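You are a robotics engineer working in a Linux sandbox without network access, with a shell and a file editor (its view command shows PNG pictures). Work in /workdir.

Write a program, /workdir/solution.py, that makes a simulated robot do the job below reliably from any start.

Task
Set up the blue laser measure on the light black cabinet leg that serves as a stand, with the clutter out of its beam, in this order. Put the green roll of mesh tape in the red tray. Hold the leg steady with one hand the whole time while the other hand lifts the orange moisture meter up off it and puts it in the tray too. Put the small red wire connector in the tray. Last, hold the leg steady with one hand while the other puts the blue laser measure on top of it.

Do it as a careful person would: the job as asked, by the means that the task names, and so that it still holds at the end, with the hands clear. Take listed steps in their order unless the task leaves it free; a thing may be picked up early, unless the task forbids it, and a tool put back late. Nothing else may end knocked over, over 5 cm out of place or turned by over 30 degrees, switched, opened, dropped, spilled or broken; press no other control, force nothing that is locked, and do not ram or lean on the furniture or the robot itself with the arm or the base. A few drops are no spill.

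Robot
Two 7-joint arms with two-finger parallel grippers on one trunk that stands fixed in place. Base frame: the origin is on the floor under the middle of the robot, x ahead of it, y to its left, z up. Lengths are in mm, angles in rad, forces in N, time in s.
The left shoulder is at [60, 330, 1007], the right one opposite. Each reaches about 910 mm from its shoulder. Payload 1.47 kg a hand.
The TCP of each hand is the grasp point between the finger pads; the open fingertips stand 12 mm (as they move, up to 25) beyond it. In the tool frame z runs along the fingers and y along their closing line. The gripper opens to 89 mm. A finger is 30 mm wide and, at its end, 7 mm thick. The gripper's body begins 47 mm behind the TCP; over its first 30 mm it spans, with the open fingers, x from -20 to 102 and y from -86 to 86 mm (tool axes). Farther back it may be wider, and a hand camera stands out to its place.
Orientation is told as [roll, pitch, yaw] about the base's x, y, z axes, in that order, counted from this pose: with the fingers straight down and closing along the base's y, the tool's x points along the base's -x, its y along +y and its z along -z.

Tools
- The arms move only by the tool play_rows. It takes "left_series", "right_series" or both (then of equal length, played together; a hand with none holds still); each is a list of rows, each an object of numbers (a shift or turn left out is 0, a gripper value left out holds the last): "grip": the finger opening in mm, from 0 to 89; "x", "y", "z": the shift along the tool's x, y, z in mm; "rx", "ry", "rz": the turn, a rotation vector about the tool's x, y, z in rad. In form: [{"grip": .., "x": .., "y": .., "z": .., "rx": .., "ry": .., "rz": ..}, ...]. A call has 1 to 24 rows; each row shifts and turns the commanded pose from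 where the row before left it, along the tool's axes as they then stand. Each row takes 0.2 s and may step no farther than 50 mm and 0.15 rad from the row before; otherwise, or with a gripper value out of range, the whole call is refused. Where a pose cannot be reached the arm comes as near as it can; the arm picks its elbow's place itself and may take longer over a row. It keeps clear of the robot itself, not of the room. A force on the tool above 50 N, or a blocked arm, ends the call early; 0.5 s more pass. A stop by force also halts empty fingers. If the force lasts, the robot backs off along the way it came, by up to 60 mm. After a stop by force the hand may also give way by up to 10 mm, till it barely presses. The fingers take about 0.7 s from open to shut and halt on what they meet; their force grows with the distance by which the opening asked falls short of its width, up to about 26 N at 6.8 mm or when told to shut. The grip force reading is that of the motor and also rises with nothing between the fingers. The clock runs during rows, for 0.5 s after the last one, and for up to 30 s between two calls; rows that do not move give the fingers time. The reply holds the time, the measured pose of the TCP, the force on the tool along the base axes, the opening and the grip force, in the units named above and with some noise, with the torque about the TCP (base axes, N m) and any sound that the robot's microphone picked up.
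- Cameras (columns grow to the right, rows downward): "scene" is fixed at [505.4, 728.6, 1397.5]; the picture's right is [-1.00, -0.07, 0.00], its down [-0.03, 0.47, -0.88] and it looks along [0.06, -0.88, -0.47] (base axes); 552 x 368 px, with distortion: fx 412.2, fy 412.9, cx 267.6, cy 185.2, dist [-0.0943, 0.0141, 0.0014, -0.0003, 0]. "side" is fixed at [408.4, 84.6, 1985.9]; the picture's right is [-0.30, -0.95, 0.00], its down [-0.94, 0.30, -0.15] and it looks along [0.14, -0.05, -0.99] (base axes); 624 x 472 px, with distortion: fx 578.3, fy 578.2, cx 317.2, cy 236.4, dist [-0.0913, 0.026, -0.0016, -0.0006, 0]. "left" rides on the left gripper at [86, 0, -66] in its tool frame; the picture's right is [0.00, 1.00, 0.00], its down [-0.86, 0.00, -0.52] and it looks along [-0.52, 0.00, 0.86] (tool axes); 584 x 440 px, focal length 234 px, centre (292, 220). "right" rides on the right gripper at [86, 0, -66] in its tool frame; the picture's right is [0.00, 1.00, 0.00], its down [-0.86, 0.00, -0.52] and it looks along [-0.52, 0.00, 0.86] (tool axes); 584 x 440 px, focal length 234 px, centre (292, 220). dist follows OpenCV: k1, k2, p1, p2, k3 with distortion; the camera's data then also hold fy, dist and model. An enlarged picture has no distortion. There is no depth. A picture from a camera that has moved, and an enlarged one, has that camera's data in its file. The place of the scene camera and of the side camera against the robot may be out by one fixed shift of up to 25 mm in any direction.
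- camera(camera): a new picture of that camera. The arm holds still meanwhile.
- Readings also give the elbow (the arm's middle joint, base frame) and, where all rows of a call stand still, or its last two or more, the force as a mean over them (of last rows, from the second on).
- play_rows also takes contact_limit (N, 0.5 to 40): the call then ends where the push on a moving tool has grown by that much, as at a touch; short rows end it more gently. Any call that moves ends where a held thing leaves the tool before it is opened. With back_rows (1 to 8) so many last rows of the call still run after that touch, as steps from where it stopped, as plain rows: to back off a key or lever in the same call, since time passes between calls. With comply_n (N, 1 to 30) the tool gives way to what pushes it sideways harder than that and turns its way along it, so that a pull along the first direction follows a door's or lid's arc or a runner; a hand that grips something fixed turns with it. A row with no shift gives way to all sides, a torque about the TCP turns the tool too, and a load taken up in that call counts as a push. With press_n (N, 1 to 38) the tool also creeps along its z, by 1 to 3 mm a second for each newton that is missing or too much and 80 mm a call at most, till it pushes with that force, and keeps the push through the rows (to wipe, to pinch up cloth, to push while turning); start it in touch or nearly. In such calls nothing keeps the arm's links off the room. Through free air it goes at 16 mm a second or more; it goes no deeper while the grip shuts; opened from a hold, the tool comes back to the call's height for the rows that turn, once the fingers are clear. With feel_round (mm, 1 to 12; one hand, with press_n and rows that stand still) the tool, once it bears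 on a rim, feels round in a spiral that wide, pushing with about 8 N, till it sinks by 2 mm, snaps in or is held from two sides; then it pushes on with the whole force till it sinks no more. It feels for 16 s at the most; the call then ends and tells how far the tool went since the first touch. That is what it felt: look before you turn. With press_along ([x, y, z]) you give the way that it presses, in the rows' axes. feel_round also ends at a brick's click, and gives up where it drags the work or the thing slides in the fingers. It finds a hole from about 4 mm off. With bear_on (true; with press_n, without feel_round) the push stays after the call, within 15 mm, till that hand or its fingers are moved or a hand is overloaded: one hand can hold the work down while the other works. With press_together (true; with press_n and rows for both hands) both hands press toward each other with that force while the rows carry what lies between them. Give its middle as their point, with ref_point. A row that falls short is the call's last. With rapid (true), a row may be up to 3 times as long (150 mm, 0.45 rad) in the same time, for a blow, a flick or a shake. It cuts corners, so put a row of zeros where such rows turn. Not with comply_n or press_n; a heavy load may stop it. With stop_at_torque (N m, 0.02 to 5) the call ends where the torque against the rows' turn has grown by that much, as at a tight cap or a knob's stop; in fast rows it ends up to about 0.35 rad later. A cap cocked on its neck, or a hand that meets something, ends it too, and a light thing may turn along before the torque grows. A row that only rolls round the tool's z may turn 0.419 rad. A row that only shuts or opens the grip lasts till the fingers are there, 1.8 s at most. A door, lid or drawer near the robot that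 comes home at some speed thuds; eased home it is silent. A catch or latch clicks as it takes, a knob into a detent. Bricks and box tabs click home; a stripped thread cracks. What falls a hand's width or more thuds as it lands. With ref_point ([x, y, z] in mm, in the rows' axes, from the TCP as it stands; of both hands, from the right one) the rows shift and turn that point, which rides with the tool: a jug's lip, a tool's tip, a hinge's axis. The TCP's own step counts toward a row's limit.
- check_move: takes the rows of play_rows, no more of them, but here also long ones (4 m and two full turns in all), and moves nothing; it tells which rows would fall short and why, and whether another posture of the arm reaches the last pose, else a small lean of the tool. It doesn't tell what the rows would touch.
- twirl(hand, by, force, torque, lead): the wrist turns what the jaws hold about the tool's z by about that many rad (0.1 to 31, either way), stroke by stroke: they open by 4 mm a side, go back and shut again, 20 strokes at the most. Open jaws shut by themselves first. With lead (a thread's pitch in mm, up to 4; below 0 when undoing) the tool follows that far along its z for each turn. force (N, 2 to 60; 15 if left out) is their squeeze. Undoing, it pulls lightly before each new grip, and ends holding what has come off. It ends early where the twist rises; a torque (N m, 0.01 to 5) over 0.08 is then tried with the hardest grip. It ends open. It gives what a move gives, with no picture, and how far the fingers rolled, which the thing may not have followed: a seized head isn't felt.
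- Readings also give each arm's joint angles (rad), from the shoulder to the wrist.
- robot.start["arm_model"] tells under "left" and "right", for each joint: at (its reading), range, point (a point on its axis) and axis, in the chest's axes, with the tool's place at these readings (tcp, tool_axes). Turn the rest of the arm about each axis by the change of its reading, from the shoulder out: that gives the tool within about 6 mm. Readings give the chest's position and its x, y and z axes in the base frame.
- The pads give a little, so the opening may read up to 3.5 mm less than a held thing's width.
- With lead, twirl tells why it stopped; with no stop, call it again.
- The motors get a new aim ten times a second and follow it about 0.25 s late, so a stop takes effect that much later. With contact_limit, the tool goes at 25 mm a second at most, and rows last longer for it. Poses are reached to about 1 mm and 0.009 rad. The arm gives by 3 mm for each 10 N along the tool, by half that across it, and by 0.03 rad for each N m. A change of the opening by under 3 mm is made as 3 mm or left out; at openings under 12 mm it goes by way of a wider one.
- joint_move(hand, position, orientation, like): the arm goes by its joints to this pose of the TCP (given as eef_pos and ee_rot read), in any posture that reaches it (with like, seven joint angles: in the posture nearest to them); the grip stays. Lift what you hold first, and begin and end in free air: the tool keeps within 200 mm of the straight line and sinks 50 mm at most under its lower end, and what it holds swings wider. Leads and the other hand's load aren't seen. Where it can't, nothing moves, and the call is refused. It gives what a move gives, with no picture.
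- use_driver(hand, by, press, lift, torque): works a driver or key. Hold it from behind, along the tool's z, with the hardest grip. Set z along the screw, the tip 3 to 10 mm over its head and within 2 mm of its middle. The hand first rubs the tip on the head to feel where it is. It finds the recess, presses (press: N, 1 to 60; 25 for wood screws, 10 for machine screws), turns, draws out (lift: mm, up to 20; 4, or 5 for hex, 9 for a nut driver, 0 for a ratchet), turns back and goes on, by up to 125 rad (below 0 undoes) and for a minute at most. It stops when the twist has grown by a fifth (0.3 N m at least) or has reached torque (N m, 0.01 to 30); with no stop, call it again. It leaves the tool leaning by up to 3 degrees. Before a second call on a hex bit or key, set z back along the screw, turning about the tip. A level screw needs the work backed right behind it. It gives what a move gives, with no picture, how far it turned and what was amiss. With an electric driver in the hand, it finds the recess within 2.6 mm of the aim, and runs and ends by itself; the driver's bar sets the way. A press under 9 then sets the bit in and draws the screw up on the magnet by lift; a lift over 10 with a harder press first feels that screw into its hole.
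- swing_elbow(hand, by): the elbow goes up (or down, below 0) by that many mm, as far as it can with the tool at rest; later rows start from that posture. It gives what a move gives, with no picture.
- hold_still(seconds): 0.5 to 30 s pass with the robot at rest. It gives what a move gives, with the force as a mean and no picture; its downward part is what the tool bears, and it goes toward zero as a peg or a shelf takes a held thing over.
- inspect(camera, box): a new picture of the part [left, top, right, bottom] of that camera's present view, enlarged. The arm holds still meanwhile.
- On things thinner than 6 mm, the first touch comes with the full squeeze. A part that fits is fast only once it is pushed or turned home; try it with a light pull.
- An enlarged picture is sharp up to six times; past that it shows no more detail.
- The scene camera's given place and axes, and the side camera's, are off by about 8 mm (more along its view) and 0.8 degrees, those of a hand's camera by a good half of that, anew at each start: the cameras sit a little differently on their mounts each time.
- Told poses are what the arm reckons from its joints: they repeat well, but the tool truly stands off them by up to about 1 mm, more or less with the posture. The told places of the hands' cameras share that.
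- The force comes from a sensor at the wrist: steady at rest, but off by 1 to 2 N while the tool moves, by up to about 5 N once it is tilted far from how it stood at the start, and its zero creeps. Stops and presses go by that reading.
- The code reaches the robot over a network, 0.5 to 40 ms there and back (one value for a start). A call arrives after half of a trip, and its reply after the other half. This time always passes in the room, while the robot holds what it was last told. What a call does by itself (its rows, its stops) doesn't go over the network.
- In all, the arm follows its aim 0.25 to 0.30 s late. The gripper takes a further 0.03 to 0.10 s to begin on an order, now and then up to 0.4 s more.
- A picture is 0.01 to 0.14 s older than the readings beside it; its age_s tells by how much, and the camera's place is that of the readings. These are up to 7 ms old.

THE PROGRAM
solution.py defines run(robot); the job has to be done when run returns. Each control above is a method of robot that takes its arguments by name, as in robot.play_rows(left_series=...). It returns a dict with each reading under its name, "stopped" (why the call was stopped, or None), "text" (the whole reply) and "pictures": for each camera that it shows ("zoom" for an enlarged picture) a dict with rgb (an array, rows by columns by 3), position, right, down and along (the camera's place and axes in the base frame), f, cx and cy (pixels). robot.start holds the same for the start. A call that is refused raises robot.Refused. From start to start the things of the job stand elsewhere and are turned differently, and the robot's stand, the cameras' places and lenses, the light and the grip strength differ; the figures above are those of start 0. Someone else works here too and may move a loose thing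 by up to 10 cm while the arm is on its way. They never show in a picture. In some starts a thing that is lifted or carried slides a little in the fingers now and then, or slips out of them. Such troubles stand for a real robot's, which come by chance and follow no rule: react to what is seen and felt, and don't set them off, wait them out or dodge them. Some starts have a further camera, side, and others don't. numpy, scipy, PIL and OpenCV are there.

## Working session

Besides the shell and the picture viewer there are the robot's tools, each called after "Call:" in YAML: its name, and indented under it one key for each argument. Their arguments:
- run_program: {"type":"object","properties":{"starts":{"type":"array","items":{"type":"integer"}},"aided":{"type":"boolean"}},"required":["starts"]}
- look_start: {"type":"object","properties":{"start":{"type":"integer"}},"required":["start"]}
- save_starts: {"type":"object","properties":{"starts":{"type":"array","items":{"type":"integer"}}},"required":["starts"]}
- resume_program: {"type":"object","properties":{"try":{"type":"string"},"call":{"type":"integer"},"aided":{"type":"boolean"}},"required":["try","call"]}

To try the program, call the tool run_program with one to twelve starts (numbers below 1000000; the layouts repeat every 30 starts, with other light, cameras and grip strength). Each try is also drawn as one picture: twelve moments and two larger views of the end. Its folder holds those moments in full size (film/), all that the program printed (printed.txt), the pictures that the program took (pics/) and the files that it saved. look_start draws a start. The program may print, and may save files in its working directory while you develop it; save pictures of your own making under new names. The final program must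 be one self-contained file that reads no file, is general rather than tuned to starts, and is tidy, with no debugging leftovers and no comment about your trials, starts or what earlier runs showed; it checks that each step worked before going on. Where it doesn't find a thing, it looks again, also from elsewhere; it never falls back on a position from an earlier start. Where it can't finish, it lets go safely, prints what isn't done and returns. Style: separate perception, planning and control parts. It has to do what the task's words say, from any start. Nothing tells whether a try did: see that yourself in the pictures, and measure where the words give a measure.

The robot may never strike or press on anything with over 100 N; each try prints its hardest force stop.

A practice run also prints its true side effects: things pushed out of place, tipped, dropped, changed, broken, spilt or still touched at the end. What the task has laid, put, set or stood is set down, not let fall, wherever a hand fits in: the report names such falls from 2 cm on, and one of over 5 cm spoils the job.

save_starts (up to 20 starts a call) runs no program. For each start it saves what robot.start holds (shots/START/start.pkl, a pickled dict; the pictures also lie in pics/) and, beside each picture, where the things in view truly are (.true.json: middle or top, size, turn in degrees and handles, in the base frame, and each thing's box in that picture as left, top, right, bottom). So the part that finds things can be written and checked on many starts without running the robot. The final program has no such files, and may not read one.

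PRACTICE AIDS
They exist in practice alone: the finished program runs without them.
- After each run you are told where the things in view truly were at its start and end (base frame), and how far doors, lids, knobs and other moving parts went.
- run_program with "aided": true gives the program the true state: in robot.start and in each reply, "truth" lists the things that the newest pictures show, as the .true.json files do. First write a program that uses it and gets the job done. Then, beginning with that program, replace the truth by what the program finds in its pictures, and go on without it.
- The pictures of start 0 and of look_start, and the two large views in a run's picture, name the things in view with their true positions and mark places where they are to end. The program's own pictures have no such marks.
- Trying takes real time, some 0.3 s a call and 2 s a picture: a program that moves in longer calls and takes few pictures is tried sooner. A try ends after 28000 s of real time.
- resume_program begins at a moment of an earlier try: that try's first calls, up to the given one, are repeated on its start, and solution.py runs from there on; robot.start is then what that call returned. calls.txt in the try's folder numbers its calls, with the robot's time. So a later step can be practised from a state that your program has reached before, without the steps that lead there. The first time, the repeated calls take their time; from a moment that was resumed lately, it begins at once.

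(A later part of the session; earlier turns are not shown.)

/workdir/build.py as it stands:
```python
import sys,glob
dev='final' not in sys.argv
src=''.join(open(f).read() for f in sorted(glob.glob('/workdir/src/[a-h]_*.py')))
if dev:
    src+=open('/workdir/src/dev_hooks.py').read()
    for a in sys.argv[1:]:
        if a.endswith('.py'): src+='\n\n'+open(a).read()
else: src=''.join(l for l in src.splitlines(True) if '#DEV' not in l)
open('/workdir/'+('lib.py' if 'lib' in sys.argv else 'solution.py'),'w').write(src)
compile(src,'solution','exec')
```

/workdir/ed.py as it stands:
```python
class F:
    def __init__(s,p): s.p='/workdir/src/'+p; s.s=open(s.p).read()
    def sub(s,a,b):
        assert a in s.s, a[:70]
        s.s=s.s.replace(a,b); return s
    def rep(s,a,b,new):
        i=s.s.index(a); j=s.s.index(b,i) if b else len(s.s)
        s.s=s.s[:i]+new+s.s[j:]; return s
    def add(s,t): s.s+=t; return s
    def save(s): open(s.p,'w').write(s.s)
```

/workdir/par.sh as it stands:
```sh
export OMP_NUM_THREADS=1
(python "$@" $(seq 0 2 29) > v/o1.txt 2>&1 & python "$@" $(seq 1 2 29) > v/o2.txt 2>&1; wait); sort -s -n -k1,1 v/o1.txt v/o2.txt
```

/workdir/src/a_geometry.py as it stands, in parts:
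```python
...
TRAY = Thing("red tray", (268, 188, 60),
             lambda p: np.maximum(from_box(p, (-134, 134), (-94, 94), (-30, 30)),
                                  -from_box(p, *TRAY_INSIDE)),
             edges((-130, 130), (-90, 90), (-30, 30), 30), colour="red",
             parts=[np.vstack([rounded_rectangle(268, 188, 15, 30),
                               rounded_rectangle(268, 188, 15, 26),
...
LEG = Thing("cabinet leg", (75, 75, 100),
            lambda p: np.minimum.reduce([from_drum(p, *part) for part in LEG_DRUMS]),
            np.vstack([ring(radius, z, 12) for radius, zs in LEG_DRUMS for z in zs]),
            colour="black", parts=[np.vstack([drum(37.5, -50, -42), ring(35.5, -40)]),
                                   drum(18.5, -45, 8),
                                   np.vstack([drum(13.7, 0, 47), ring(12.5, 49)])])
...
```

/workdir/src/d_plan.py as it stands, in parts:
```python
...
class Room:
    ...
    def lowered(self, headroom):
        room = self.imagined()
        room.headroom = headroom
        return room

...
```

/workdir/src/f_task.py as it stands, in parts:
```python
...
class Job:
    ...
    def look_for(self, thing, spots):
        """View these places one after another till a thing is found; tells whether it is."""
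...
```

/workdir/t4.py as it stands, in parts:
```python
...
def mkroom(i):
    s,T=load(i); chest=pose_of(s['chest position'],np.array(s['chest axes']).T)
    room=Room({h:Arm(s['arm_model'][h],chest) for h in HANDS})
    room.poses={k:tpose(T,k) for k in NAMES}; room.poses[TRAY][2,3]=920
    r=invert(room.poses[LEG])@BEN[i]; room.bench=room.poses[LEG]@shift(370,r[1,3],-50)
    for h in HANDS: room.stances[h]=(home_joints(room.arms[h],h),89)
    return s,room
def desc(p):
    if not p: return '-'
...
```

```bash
            stopped = self.driver.glide(hand, waypoint, **options)
            distance, angle = apart(self.driver.tool(hand), waypoint)
            if stopped or distance > 6 or angle > 0.06:
                raise Setback(f"the {hand} hand was stopped: {stopped or 'it fell short'}")

    def back_out(self, hand):
        """Take an empty hand out from among the things."""
        space = self.space(hand)
        way = plan_way_out(space, space.joints, space.gap, 80)
        trail, self.trails[hand] = self.trails[hand], []
        blind = trail[::-1] or [self.driver.tool(hand) @ shift(z=-25)]
        for waypoint in way.waypoints if way else blind:
            self.driver.glide(hand, waypoint, step=12)

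    def watch(self, hand, thing, planned):
        """Check by the hand's camera that all stands as planned; gives the thing's small shift."""
        lookout, poses = self.lookout, self.room.poses
        for _ in range(2):
            lookout.observe([lookout.shoot(hand)])
            moved = [one for one, pose in planned.items()
                     if displacement(one, pose, poses[one]) > (8 if one is thing else 14)]
            moved += [thing] * (thing in lookout.lost)
            if not moved:
                if thing.round:
                    return shift(*(poses[thing] - planned[thing])[:3, 3])
                return poses[thing] @ invert(planned[thing])
            self.driver.pause(0.6)
        raise Moved(f"the {moved[0].name} is not where it was")

    def approach(self, grasp, way_in, thing, planned):
        """Bring the fingers to a thing, following it with the camera on the way."""
        hand, driver = grasp.hand, self.driver
        driver.set_gap(hand, grasp.opening)
        if not self.travel(hand, way_in.path[-1]):
            raise Setback(f"there is no way to the {thing.name}")
        way = way_in.waypoints[::-1] + [grasp.tool]
        if apart(*way[-2:])[0] > 50:
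            way.insert(-1, blend(*way[-2:], 0.5))
        for waypoint in way[1:]:
            moved = self.watch(hand, thing, planned)
            self.trails[hand].append(driver.tool(hand))
            self.follow(hand, [moved @ waypoint], step=8, contact_limit=5)
        moved = self.watch(hand, thing, planned)
        if apart(moved @ grasp.tool, driver.tool(hand))[0] > 2:
            self.follow(hand, [moved @ grasp.tool], step=3, contact_limit=5)
        return moved

    def take_hold(self, hold, planned):
        self.approach(hold, hold.way_in, LEG, planned)
        gap = self.driver.squeeze(hold.hand, hold.width)
        if abs(gap - hold.width) > 9:
            self.driver.let_go(hold.hand, hold.opening)
            raise Setback("the fingers missed the leg")
        self.hold = hold

    def release_hold(self):
        hold, self.hold = self.hold, None
        if hold:
            self.driver.let_go(hold.hand, hold.opening)
            self.back_out(hold.hand)
            self.lookout.observe([self.lookout.shoot(hold.hand)])
            self.park(hold.hand)

    def pick(self, plan, thing, planned):
        grasp, hand = plan.grasp, plan.grasp.hand
        self.approach(grasp, plan.way_in, thing, planned)
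        gap = self.driver.squeeze(hand, grasp.width)
        note('gripped', thing.name, gap, grasp.width)  #DEV
        if not -8 < gap - grasp.width < (8 if thing.round else 3):
            self.driver.let_go(hand, grasp.opening)
            self.lookout.lost.add(thing)
            self.lookout.fallen.update({thing} & {CONNECTOR})
            raise Setback(f"the fingers missed the {thing.name}")
        self.lookout.load = SimpleNamespace(hand=hand, thing=thing, held=grasp.held, width=gap,
                                            origin=self.room.poses.pop(thing))
        self.trails[hand] = []
        off = self.driver.tool(hand) @ invert(grasp.tool)
        self.convey([off @ waypoint for waypoint in plan.lift.waypoints], step=5)

    def convey(self, waypoints, **options):
        """Move the loaded hand, and check that the load is still in it."""
        try:
            self.follow(self.lookout.load.hand, waypoints, **options)
        finally:
            self.check_grip()

    def check_grip(self):
        load = self.lookout.load
        if self.driver.gap(load.hand) < 0.5 * load.width:
            self.lookout.lose_load()
            raise Setback(f"the {load.thing.name} slipped out of the fingers")

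    def look_past_load(self):
        shot = self.lookout.shoot(self.lookout.load.hand)
        self.lookout.weigh_up_load(shot)
        self.lookout.observe([shot])

    def bring_over(self, targets):
        """Carry the load to just over a target, as often as it takes; gives the delivery."""
        load, driver, poses = self.lookout.load, self.driver, self.room.poses
        hand, thing = load.hand, load.thing
        self.look_past_load()
        for _ in range(4):
            space, held, planned = self.space(hand), load.held, dict(poses)
            places = targets(self.room, thing, resting_attitude(thing, driver.tool(hand) @ held))
            plan = functools.partial(plan_delivery, space, space.joints, thing, held, space.gap,
                                     places)
            delivery = plan(tries=6) or plan(tries=12, thorough=True)
            if delivery is None:
                break
            note('delivery', delivery.cost, 'short', delivery.short, 'cl', delivery.carry.clearance, delivery.target[:3, 3])  #DEV
            self.convey(delivery.carry.waypoints[:-1])
            self.look_past_load()
            if displacement(thing, held, load.held) < 7 and all(
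                    displacement(one, pose, poses[one]) < 4 for one, pose in planned.items()
                    if length((pose - delivery.target)[:2, 3]) < one.radius + 150):
                delivery.tool = delivery.tool @ held @ invert(load.held)
                return delivery
        raise Setback(f"there is no way to set the {thing.name} down")

    def deliver(self, targets):
        """Set the load down on a target by touch, let go and back out."""
        load, driver = self.lookout.load, self.driver
        hand, thing = load.hand, load.thing
        delivery = self.bring_over(targets)
        down = delivery.tool
        over = shift(z=driver.tool(hand)[2, 3] - down[2, 3]) @ down
        self.convey([over], step=8)
        touched = (driver.glide(hand, shift(z=6) @ down, step=5, contact_limit=3.5)
                   or driver.glide(hand, shift(z=0 if delivery.short else -5) @ down, step=1.5,
                                   contact_limit=2.5))
        self.check_grip()
        note('set down', bool(touched), (driver.tool(hand) - down)[:3, 3])  #DEV
        if touched and driver.tool(hand)[2, 3] - down[2, 3] > 12:
            self.convey([over], step=8)
            raise Setback(f"the {thing.name} met something on the way down")
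        driver.let_go(hand, delivery.opening)
        self.lookout.load = None
        self.lookout.expect(thing, delivery.target)
        off = shift(*(driver.tool(hand) - delivery.way_out.tools[0])[:3, 3])
        self.follow(hand, [off @ waypoint for waypoint in delivery.way_out.waypoints], step=12)

    def put_aside(self):
        """Set the load down on the free bench."""
        load = self.lookout.load
        self.deliver(lambda room, thing, _: bench_targets(
            Workspace(room.imagined({thing: load.origin}), load.hand), thing))

    def put_down_here(self):
        """Lower the load till something bears it, and let go."""
        load, driver = self.lookout.load, self.driver
        tool = driver.tool(load.hand)
        drop = load.thing.foot(tool @ load.held) - BENCH_TOP + 3
        driver.glide(load.hand, shift(z=-drop) @ tool, step=4, contact_limit=3)
        driver.let_go(load.hand, load.width + 14)
        self.lookout.lose_load()
        self.back_out(load.hand)

    def drag(self, plan, thing, planned):
        """Slide a thing over the bench with the fingertips on its top."""
        hand, driver = plan.touch.hand, self.driver
        above = self.approach(plan.touch, plan.way_in, thing, planned) @ plan.touch.tool
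        if not driver.glide(hand, shift(z=-14) @ above, step=1.5, contact_limit=3):
            raise Setback(f"the fingertips missed the {thing.name}")
        start = driver.tool(hand)
        driver.drag(hand, plan.slide, force=4)
        self.trails[hand] = []
        slide = shift(*(driver.tool(hand) - start)[:2, 3])
        self.lookout.expect(thing, slide @ self.room.poses[thing])
        driver.glide(hand, shift(z=9) @ driver.tool(hand), step=4)
        self.back_out(hand)


# A plan that costs more than fair is worth bringing the thing nearer first.
STEPS = (SimpleNamespace(thing=TAPE, goal=TRAY, steadied=False, fair=5.0),
         SimpleNamespace(thing=METER, goal=TRAY, steadied=True, fair=6.5),
         SimpleNamespace(thing=CONNECTOR, goal=TRAY, steadied=False, fair=5.5),
         SimpleNamespace(thing=LASER, goal=LEG, steadied=True, fair=4.5))


def described(step):
    return f"put the {step.thing.name} {'in' if step.goal is TRAY else 'on'} the {step.goal.name}"


class Job:
    """The steps of the job, and what is done when one goes wrong."""

    ATTEMPTS = 10
    HEADROOM = 8.0

    def __init__(self, robot):
        self.driver = Driver(robot)
        self.lookout = Lookout(self.driver)
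        self.hands = Hands(self.driver, self.lookout)
        self.room = self.lookout.room
        self.tape_ends = (-1, 1)

    def find_bearings(self):
        """Find the bench from where the hands start, turning their cameras about if need be."""
        driver, lookout = self.driver, self.lookout
        shots = [lookout.shoot(*pair) for pair in driver.readings["pictures"].items()]
        lookout.take_stock(shots)
        for spin in (turn(y=0.4), turn(z=0.7), turn(z=-1.4)):
            if self.room.bench is not None:
                break
            for hand in HANDS:
                driver.glide(hand, driver.tool(hand) @ spin)
                shots.append(lookout.shoot(hand))
            lookout.take_stock(shots)
        if self.room.bench is None:
            raise Unfinished("the bench can't be found")

    def survey(self):
        """Look over the bench with each hand's camera from two sides."""
        room, lookout, hands = self.room, self.lookout, self.hands
        middle = carry(room.bench, np.array([[-270.0, 190, 30]]))[0]
        hands.park(*HANDS)
        shots = lookout.shoot_fixed()
        for hand in HANDS:
            azimuths = []
            for _ in range(2):
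                azimuth = hands.view(hand, middle, azimuths)
                if azimuth is not None:
                    azimuths.append(azimuth)
                    shots.append(lookout.shoot(hand))
            hands.park(hand)
        lookout.take_stock(shots)
        close = [shot for shot in shots if shot.camera in HANDS] or shots
        lookout.observe(close)
        if not lookout.spot(CONNECTOR, close):
            lookout.spot(CONNECTOR, shots)
        room.clutter = find_clutter(shots, room.poses.items(), room.bench)
        note_clutter(room)  #DEV

    def look_for(self, thing, spots):
        """View these places one after another till a thing is found; tells whether it is."""
        room, lookout, hands = self.room, self.lookout, self.hands
        azimuths = []
        for spot in spots:
            for hand in sorted(hands.free(), key=lambda h: length(spot - room.arms[h].shoulder)):
                hands.park(*set(hands.free()) - {hand})
                azimuth = hands.view(hand, spot, azimuths[-1:])
                if azimuth is not None:
                    azimuths.append(azimuth)
                    shot = lookout.shoot(hand)
                    if lookout.spot(thing, [shot]):
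                        lookout.observe([shot])
                        return True
                    break
        return False

    def search(self, thing):
        """Find a thing with a hand's camera: where it should be, and then all over the bench."""
        room, lookout = self.room, self.lookout
        last = room.poses.get(thing)
        if last is not None and self.look_for(thing, [last[:3, 3]] * 3):
            return
        if lookout.spot(thing, lookout.shoot_fixed()):
            if self.look_for(thing, [room.poses[thing][:3, 3]] * 2):
                return
        if self.look_for(thing, carry(room.bench, corners((-380, -620, -150), (170, 400), (0,)))):
            return
        if thing is CONNECTOR and last is not None and lookout.over_tray(last, margin=40):
            # It fell at the tray and is nowhere outside it; red on red doesn't show.
            lookout.expect(thing, thing.standing(*room.poses[TRAY][:2, 3], TRAY_FLOOR))
        elif self.hands.hold:
            self.hands.release_hold()
            self.search(thing)
        else:
            room.poses.pop(thing, None)
            raise Unfinished(f"the {thing.name} can't be found")

    def locate(self, *things):
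        for thing in things:
            if thing in self.lookout.lost or thing not in self.room.poses:
                self.search(thing)

    def is_done(self, step):
        poses, thing = self.room.poses, step.thing
        if thing not in poses or step.goal not in poses or thing in self.lookout.lost:
            return False
        pose = invert(poses[step.goal]) @ poses[thing]
        if step.goal is LEG:
            return length(pose[:2, 3]) < 14 and abs(thing.foot(poses[thing]) - LEG_TOP) < 5
        leaves_room = thing is not TAPE or abs(pose[0, 3]) > 34 or self.is_done(STEPS[1])
        return (from_box(carry(pose, thing.skin), *TRAY_INSIDE).max() < 8
                and thing.foot(poses[thing]) < TRAY_FLOOR + 8 and leaves_room)

    def targets(self, step):
        """The function that gives the places for the step's thing."""
        if step.goal is LEG:
            return leg_targets
        return functools.partial(tray_targets, ends=self.tape_ends)

    def plan_step(self, step, room):
        thing, hands = step.thing, self.hands
        targets = self.targets(step)(room, thing, resting_attitude(thing, room.poses[thing]))
        planner = plan_steadied if step.steadied and not hands.hold else plan_alone
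        middle = (room.poses[thing] + room.poses[step.goal])[:3, 3] / 2
        best = None
        for hand in sorted(hands.free(), key=lambda h: length(middle - room.arms[h].shoulder)):
            best = cheapest([best, planner(Workspace(room, hand), thing, targets)])
            if best and best.cost < (4.2 if best.hold else 2.5):
                break
        return best

    def choose_tape_end(self):
        """Give the tape the end of the tray that suits it and the meter best."""
        room, costs = self.lookout.now().lowered(self.HEADROOM), {}
        for end in (-1, 1):
            self.tape_ends = (end,)
            after = room.imagined({TAPE: room.poses[TRAY] @ shift(45 * end, 0, -1)})
            tape, meter = self.plan_step(STEPS[0], room), self.plan_step(STEPS[1], after)
            costs[end] = (min(tape.cost, 7) if tape else 8) + (meter.cost if meter else 20)
        self.tape_ends = (min(costs, key=costs.get),)
        note('tape end', costs)  #DEV

    @contextlib.contextmanager
    def trying(self, grasp):
        """Make a grasp less attractive if it goes wrong."""
        try:
            yield
        except Setback as setback:
            self.room.mishaps[grasp.hand, grasp.kind] += not isinstance(setback, Moved)
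            raise

    def relocate(self, detour, thing, planned):
        if hasattr(detour, "touch"):
            self.hands.drag(detour, thing, planned)
        else:
            with self.trying(detour.grasp):
                self.hands.pick(detour, thing, planned)
                self.hands.deliver(lambda *_: detour.targets)
        self.search(thing)

    def carry_out(self, plan, step, planned):
        lookout, hands, thing, hand = self.lookout, self.hands, step.thing, plan.grasp.hand
        if plan.hold:
            with self.trying(plan.hold):
                hands.take_hold(plan.hold, planned)
        with self.trying(plan.grasp):
            hands.pick(plan, thing, planned)
            hands.deliver(self.targets(step))
        if thing not in lookout.observe([lookout.shoot(hand)]) and thing is not CONNECTOR:
            lookout.lost.add(thing)
            lookout.fallen.add(thing)

    def attempt(self, step):
        """Do a step, or bring its thing to a better place for it."""
        hands, thing = self.hands, step.thing
        room, planned = self.lookout.now(), dict(self.room.poses)
        wary = room.lowered(self.HEADROOM)
        plan = self.plan_step(step, wary) or self.plan_step(step, room)
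        note_plan(plan)  #DEV
        if (plan is None or plan.cost > step.fair) and planned[thing][2, 3] < LEG_TOP:
            detour = plan_relocation(wary, thing, hands.free(),
                                     functools.partial(self.plan_step, step))
            note_plan(detour)  #DEV
            if detour and (detour.cost < plan.cost + 2 if plan else detour.then or not hands.hold):
                return self.relocate(detour, thing, planned)
        if plan is not None:
            return self.carry_out(plan, step, planned)
        if hands.hold:
            return hands.release_hold()
        raise Unfinished(f"the hands can't get at the {thing.name}")

    def recover(self):
        """Set down what a hand holds, and take the working hands out from among the things."""
        hands = self.hands
        if self.lookout.load:
            thing = self.lookout.load.thing
            hands.put_aside()
            self.lookout.lost.add(thing)
        for hand in hands.free():
            space = hands.space(hand)
            if hands.trails[hand] or space.clearance(space.joints[None], space.gap) < 12:
                hands.back_out(hand)

    def accomplish(self, step):
        """Work at a step till it is seen to be done and the leg is let go again."""
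        hands, lookout = self.hands, self.lookout
        for _ in range(self.ATTEMPTS + 1):
            try:
                self.recover()
                self.locate(step.goal, step.thing, *[LEG] * step.steadied)
                hands.park(*hands.free())
                if self.is_done(step):
                    hands.release_hold()
                    self.locate(step.thing)
                if self.is_done(step):
                    return
                lookout.observe(lookout.shoot_fixed())
                self.locate(step.goal, step.thing, *[LEG] * step.steadied)
                hands.park(*hands.free())
                self.attempt(step)
            except Setback as setback:
                print(f"Trying again to {described(step)}: {setback}")
                note('SETBACK', setback)  #DEV
        raise Unfinished("it went wrong too often")

    def do(self):
        self.find_bearings()
        self.survey()
        self.locate(TRAY, TAPE, METER, LEG)
        self.hands.park(*HANDS)
        self.choose_tape_end()
        for step in STEPS:
            note('=====', step.thing.name)  #DEV
            self.accomplish(step)

    def give_up(self):
        """Set down what is held, let go of the leg and draw the arms in."""
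        hands, lookout = self.hands, self.lookout
        if self.room.bench is None:
            return
        for action in (self.recover, lambda: lookout.load and hands.put_down_here(),
                       hands.release_hold, lambda: hands.park(*HANDS)):
            with contextlib.suppress(Setback, self.driver.robot.Refused):
                action()


def run(robot):
    start_trace(robot)  #DEV
    job = Job(robot)
    try:
        job.do()
    except (Setback, Unfinished, robot.Refused) as reason:
        print("Stopping:", reason)
        note('STOP', reason)  #DEV
        job.give_up()
    undone = [step for step in STEPS if not job.is_done(step)]
    for step in undone:
        print("Not done:", described(step))
    if not undone:
        print("All four steps are done.")
E
python - <<'E'
import sys; sys.path.insert(0,'/workdir')
from ed import F
F('a_geometry.py').sub('import copy\n','import contextlib\nimport copy\n').save()
F('e_control.py').sub('''    def pass_through(''','''    def pause(self, seconds):
        self.command("hold_still", seconds=seconds)

    def pass_through(''').save()
E
cd /workdir; python build.py; cat t1.py | head -30
```

```text
exec(open('src/a_geometry.py').read()); exec(open('src/b_perception.py').read())
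from dev import load
import time,pickle
np.set_printoptions(precision=0,suppress=True,linewidth=200)
NAMES={TRAY:'punch list tray',TAPE:'mesh tape',METER:'moisture meter',LASER:'laser measure',CONNECTOR:'wire connector',LEG:'cabinet leg'}
def tpose(T,k): t=T[NAMES[k]]; return shift(*t['centre'])@turn(z=np.radians(t['yaw']))@shift(-7.5 if k is METER else 0)
if __name__=='__main__':
  out={}
  for i in range(40):
    s,T=load(i); t0=time.time(); m={c:np.zeros(6) for c in s['pictures']}
    shots=[Shot(c,p,m,s.get(c+'_finger_gap')) for c,p in s['pictures'].items()]
    line=f'{i:2d}'; known=[]
    for k in (TRAY,TAPE,METER,LASER):
        f=[(find(k,[sh],[(LEG_TOP if k is METER else BENCH_TOP,np.eye(4))]),sh) for sh in shots]
        line+=' |'+' '.join(sh.camera[:2]+'%.0f/%.0f/%d'%(*apart(r.pose,tpose(T,k))*np.array([1,0 if k.round else 57.3])%[1e9,180 if k is TRAY else 999],merit(r)*10) for r,sh in f if r)
        known.append((k,max([r for r,sh in f if r],key=lambda r:merit(r)+.3*(r.shots[0].camera in HANDS)).pose))
    B=find_bench(shots,known); out[i]=B
    L=tpose(T,LEG); r=invert(L)@B
    print(line,' B',r[:2,3],'%.0f'%np.degrees(heading(r[:,0])),'%.1fs'%(time.time()-t0))
  pickle.dump(out,open('bench.pkl','wb'))
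```

```bash
cd /workdir; python - <<'E'
from ed import F
f=F('f_task.py')
f.sub('''        if last is not None and self.look_for(thing, [last[:3, 3]] * 3):
            return
''','''        for views in (1, 3) if last is not None else ():
            if self.look_for(thing, [last[:3, 3]] * views):
                return
            lookout.fallen.update({thing} - {TRAY, LEG})
''').save()
s=open('t4.py').read()
s=s.replace("    return s,room\n","    return s,room.lowered(float(os.environ.get('HR',8)))\n")
open('t4.py','w').write(s)
E
time bash par.sh t4.py ML | cut -c1-330
```

```text
 0 M-1 r 4.4(g1.4 t34 x55 o28|d1.7 sh0 cl6) H0.9 s19 sp30 M+1 r 4.8(g1.3 t34 x48 o28|d2.1 sh5 cl2) H1.0 s15 sp27 L l 3.9(g0.8 t24 x22 o28|d0.6 sh0 cl7) H0.7 s11 sp4 40s
 1 M-1 r 3.5(g1.4 t24 x49 o28|d1.2 sh0 cl2) H0.7 s11 sp54 M+1 l 3.1(g1.5 t0 x53 o28|d0.7 sh0 cl7) H0.7 s11 sp25 L l 5.7(g3.7 t60 x51 o28|d1.0 sh0 cl10) H0.7 s11 sp19 => drag l t48 [-191.  -21.] 4.9 to [-607.   59.] => l 3.5(g1.0 t34 x34 o28|d1.5 sh0 cl4) H0.6 s11 sp18 45s
 2 M-1 r 3.9(g0.9 t24 x28 o28|d2.0 sh0 cl2) H0.7 s11 sp28 M+1 r 3.6(g0.9 t24 x28 o28|d1.7 sh0 cl2) H0.7 s11 sp28 L l 3.1(g0.8 t12 x32 o28|d0.7 sh0 cl15) H0.7 s11 sp12 38s
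 3 M-1 r 3.8(g0.9 t24 x28 o28|d2.0 sh0 cl2) H0.7 s11 sp40 M+1 r 3.7(g0.9 t24 x28 o28|d1.9 sh0 cl2) H0.7 s11 sp40 L l 4.4(g2.4 t52 x32 o28|d0.8 sh0 cl9) H0.7 s11 sp16 27s
 4 M-1 r 4.2(g1.6 t34 x57 o28|d1.6 sh0 cl2) H0.7 s11 sp54 M+1 r 5.3(g0.7 t34 x22 o28|d3.7 sh0 cl2) H0.7 s15 sp32 L - => drag l t56 [-255.   42.] 4.3 to [-497.  103.] => l 2.8(g1.0 t34 x34 o28|d0.5 sh0 cl16) H0.8 s11 sp16 67s
 5 M-1 r 4.6(g1.6 t34 x57 o28|d1.7 sh0 cl2) H1.0 s15 sp27 M+1 r 4.9(g1.3 t24 x54 o28|d2.0 sh0 cl2) H1.0 s15 sp25 L l 2.6(g1.0 t24 x45 o28|d0.3 sh0 cl16) H0.7 s15 sp16 50s
 6 M-1 r 3.7(g0.9 t24 x28 o28|d1.9 sh0 cl2) H0.7 s11 sp39 M+1 r 3.7(g0.9 t24 x28 o28|d1.9 sh0 cl2) H0.7 s11 sp39 L l 2.5(g0.8 t24 x34 o28|d0.3 sh0 cl16) H0.7 s11 sp14 34s
 7 M-1 r 4.1(g1.6 t34 x57 o28|d1.6 sh0 cl2) H0.6 s11 sp54 M+1 r 4.3(g1.6 t34 x57 o28|d1.8 sh0 cl2) H0.6 s11 sp54 L - => drag l t48 [-212.    0.] 4.6 to [-586.   58.] => l 3.1(g1.2 t52 x32 o28|d0.6 sh0 cl9) H0.8 s11 sp16 47s
 8 M-1 r 4.3(g0.9 t24 x28 o28|d2.4 sh0 cl2) H0.6 s11 sp40 M+1 r 3.7(g1.4 t24 x49 o28|d1.4 sh0 cl2) H0.6 s11 sp54 L l 5.9(g1.7 t34 x48 o28|d1.0 sh0 cl8) H1.3 s22 sp6 => drag l t38 [-106. -148.] 3.2 to [-412.  288.] => r 2.2(g0.8 t34 x34 o28|d0.3 sh0 cl13) H0.7 s11 sp19 35s
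 9 M-1 r 3.7(g0.9 t24 x28 o28|d1.9 sh0 cl2) H0.7 s11 sp45 M+1 r 3.7(g0.9 t24 x28 o28|d1.9 sh0 cl2) H0.7 s11 sp45 L l 3.3(g0.9 t43 x34 o28|d1.0 sh0 cl2) H0.6 s11 sp18 29s
10 M-1 r 3.8(g1.4 t24 x49 o28|d1.2 sh0 cl2) H0.6 s11 sp54 M+1 r 3.5(g1.4 t24 x49 o28|d1.0 sh0 cl2) H0.6 s11 sp54 L - => drag l t38 [-127. -255.] 3.5 to [-345.  285.] => r 2.4(g1.2 t34 x45 o28|d0.6 sh0 cl13) H0.4 s11 sp20 26s
11 M-1 r 4.3(g1.6 t34 x57 o28|d1.8 sh0 cl2) H0.6 s11 sp54 M+1 r 4.4(g1.6 t34 x57 o28|d1.9 sh0 cl2) H0.6 s11 sp54 L l 2.4(g0.9 t34 x34 o28|d0.4 sh0 cl16) H0.7 s11 sp19 26s
12 M-1 r 4.5(g1.4 t24 x54 o28|d1.9 sh0 cl2) H0.7 s11 sp45 M+1 r 4.4(g1.4 t24 x54 o28|d1.8 sh0 cl2) H0.7 s11 sp45 L l 2.7(g1.0 t24 x45 o28|d0.4 sh0 cl16) H0.7 s15 sp16 33s
13 M-1 r 3.8(g0.9 t24 x28 o28|d1.9 sh0 cl2) H0.7 s11 sp39 M+1 r 3.8(g0.9 t24 x28 o28|d1.9 sh0 cl2) H0.7 s11 sp28 L l 2.8(g1.1 t24 x45 o28|d0.6 sh0 cl16) H0.6 s11 sp18 27s
14 M-1 r 4.0(g1.4 t24 x49 o28|d1.3 sh0 cl2) H0.8 s11 sp38 M+1 r 4.0(g1.4 t24 x49 o28|d1.3 sh0 cl2) H0.8 s11 sp38 L l 3.3(g0.9 t34 x34 o28|d0.6 sh0 cl14) H0.8 s11 sp12 21s
15 M-1 r 3.7(g0.9 t24 x28 o28|d1.9 sh0 cl2) H0.6 s11 sp39 M+1 r 3.3(g1.4 t24 x49 o28|d1.0 sh0 cl2) H0.6 s11 sp54 L l 3.0(g1.0 t43 x34 o28|d0.9 sh0 cl9) H0.6 s11 sp18 30s
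16 M-1 r 4.4(g1.6 t34 x57 o28|d1.9 sh0 cl2) H0.6 s11 sp54 M+1 r 4.3(g1.6 t34 x57 o28|d1.8 sh0 cl2) H0.6 s11 sp54 L - => drag l t67 [-212.  127.] 4.5 to [-519.  138.] => l 2.8(g1.1 t24 x45 o28|d0.5 sh0 cl9) H0.7 s15 sp16 33s
17 M-1 r 3.6(g1.3 t12 x46 o28|d1.3 sh0 cl3) H0.6 s11 sp35 M+1 r 3.2(g1.3 t12 x46 o28|d0.9 sh0 cl3) H0.6 s11 sp35 L l 2.7(g0.8 t34 x34 o28|d0.9 sh0 cl4) H0.6 s11 sp19 33s
18 M-1 r 5.3(g1.9 t60 x51 o28|d2.8 sh0 cl6) H0.7 s11 sp49 M+1 r 5.5(g1.9 t60 x51 o28|d2.9 sh0 cl6) H0.7 s11 sp49 L - => l 6.8(g0.5 t0 x18 o28|d0.3 sh0 cl11) to [-149.  391.] => r 5.0(g3.1 t52 x45 o28|d0.7 sh0 cl14) H0.8 s11 sp20 => drag l t25 [  0. -60.] 4.8 to [-89. 391.] => r 3.8(g1.8 t52 x45 o28|d0.7 sh0 cl15) H0.8 s11 sp20 4
19 M-1 r 3.8(g0.9 t24 x28 o28|d2.0 sh0 cl2) H0.7 s11 sp45 M+1 r 3.7(g0.9 t24 x28 o28|d1.9 sh0 cl2) H0.7 s11 sp45 L l 2.6(g1.1 t24 x45 o28|d0.6 sh0 cl14) H0.7 s11 sp22 21s
20 M-1 r 3.3(g1.3 t12 x46 o28|d1.2 sh0 cl3) H0.6 s11 sp35 M+1 r 3.1(g1.3 t12 x46 o28|d1.0 sh0 cl3) H0.6 s11 sp35 L - => drag l t56 [-255.  -85.] 5.1 to [-520.   62.] => r 3.6(g0.9 t34 x27 o28|d1.1 sh0 cl2) H0.4 s11 sp12 60s
21 M-1 r 3.7(g1.6 t12 x56 o28|d1.1 sh0 cl3) H0.8 s11 sp27 M+1 l 3.3(g1.5 t0 x53 o28|d0.7 sh0 cl7) H0.7 s11 sp25 L l 2.9(g0.8 t24 x34 o28|d0.6 sh0 cl16) H0.6 s11 sp14 29s
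22 M-1 r 4.5(g1.4 t24 x54 o28|d2.0 sh0 cl2) H0.7 s11 sp44 M+1 r 4.6(g1.4 t24 x54 o28|d2.1 sh0 cl2) H0.7 s11 sp44 L l 4.0(g0.8 t24 x34 o28|d0.5 sh0 cl16) H1.2 s19 sp8 12s
23 M-1 r 3.9(g1.4 t34 x55 o28|d1.6 sh0 cl6) H0.7 s11 sp47 M+1 r 4.0(g1.4 t34 x55 o28|d1.7 sh0 cl6) H0.7 s11 sp47 L l 5.2(g1.1 t34 x38 o28|d1.8 sh0 cl3) H0.9 s19 sp7 => drag l t25 [-42.   0.] 6.4 to [-496.  103.] => l 5.2(g1.1 t34 x38 o28|d1.8 sh0 cl3) H0.9 s19 sp7 => drag l t25 [-42.   0.] 6.5 to [-466.   73.] => l 5.3(g1.1 t34 
24 M-1 r 4.1(g1.6 t34 x57 o28|d1.6 sh0 cl2) H0.6 s11 sp54 M+1 r 4.6(g0.8 t34 x26 o28|d2.9 sh5 cl2) H0.6 s11 sp33 L - => drag l t56 [-255.   42.] 4.2 to [-475.   80.] => l 2.7(g1.0 t34 x34 o28|d0.5 sh0 cl16) H0.7 s11 sp16 72s
25 M-1 r 6.3(g3.4 t43 x54 o28|d2.1 sh0 cl3) H0.7 s11 sp46 M+1 r 6.4(g3.4 t43 x54 o28|d2.2 sh0 cl3) H0.7 s11 sp46 L - => drag l t38 [-270. -120.] 3.9 to [-440.   86.] => r 2.8(g0.9 t34 x34 o28|d0.7 sh0 cl12) H0.6 s11 sp17 26s
26 M-1 r 4.4(g1.3 t24 x54 o28|d1.9 sh0 cl2) H0.6 s11 sp50 M+1 r 6.6(g1.3 t24 x54 o28|d4.1 sh5 cl1) H0.7 s11 sp44 L l 3.6(g1.2 t43 x45 o28|d0.8 sh0 cl16) H0.8 s19 sp14 13s
27 M-1 r 4.4(g1.6 t34 x57 o28|d1.9 sh0 cl2) H0.6 s11 sp54 M+1 r 4.3(g1.6 t34 x57 o28|d1.8 sh0 cl2) H0.6 s11 sp54 L l 2.7(g1.2 t34 x45 o28|d0.6 sh0 cl16) H0.6 s11 sp22 38s
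28 M-1 r 4.1(g1.7 t34 x57 o28|d1.5 sh0 cl2) H0.8 s11 sp41 M+1 r 4.2(g1.7 t34 x57 o28|d1.6 sh0 cl2) H0.8 s11 sp41 L - => l 4.6(g0.6 t0 x18 o28|d0.2 sh0 cl11) to [-311.  242.] => r 2.8(g0.9 t34 x34 o28|d0.7 sh0 cl12) H0.8 s11 sp18 23s
29 M-1 r 3.9(g0.9 t24 x28 o28|d2.1 sh0 cl2) H0.7 s11 sp39 M+1 r 3.7(g0.9 t24 x28 o28|d1.9 sh0 cl2) H0.7 s11 sp39 L l 5.1(g1.1 t12 x44 o28|d1.1 sh0 cl8) H1.4 s19 sp8 => l 5.1(g0.6 t24 x15 o28|d0.4 sh0 cl4) to [-211.  333.] => r 3.1(g1.0 t34 x34 o28|d0.8 sh0 cl13) H0.8 s11 sp19 69s
real	9m14.031s
user	17m33.708s
sys	0m12.378s
```

```bash
cd /workdir; python - <<'E'
from ed import F
f=F('f_task.py')
f.sub('''            if detour and (detour.cost < plan.cost + 2 if plan else detour.then or not hands.hold):
                return self.relocate(detour, thing, planned)
''','''            if detour and self.is_worth_it(detour, plan):
                return self.relocate(detour, thing, planned)
''')
f.sub('''    def relocate(self''','''    def is_worth_it(self, detour, plan):
        if plan is None:
            return detour.then is not None or not self.hands.hold
        return detour.cost < plan.cost + 2 and detour.then.cost < plan.cost - 0.8

    def relocate(self''').save()
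E
python build.py
```

```text
(no output)
```

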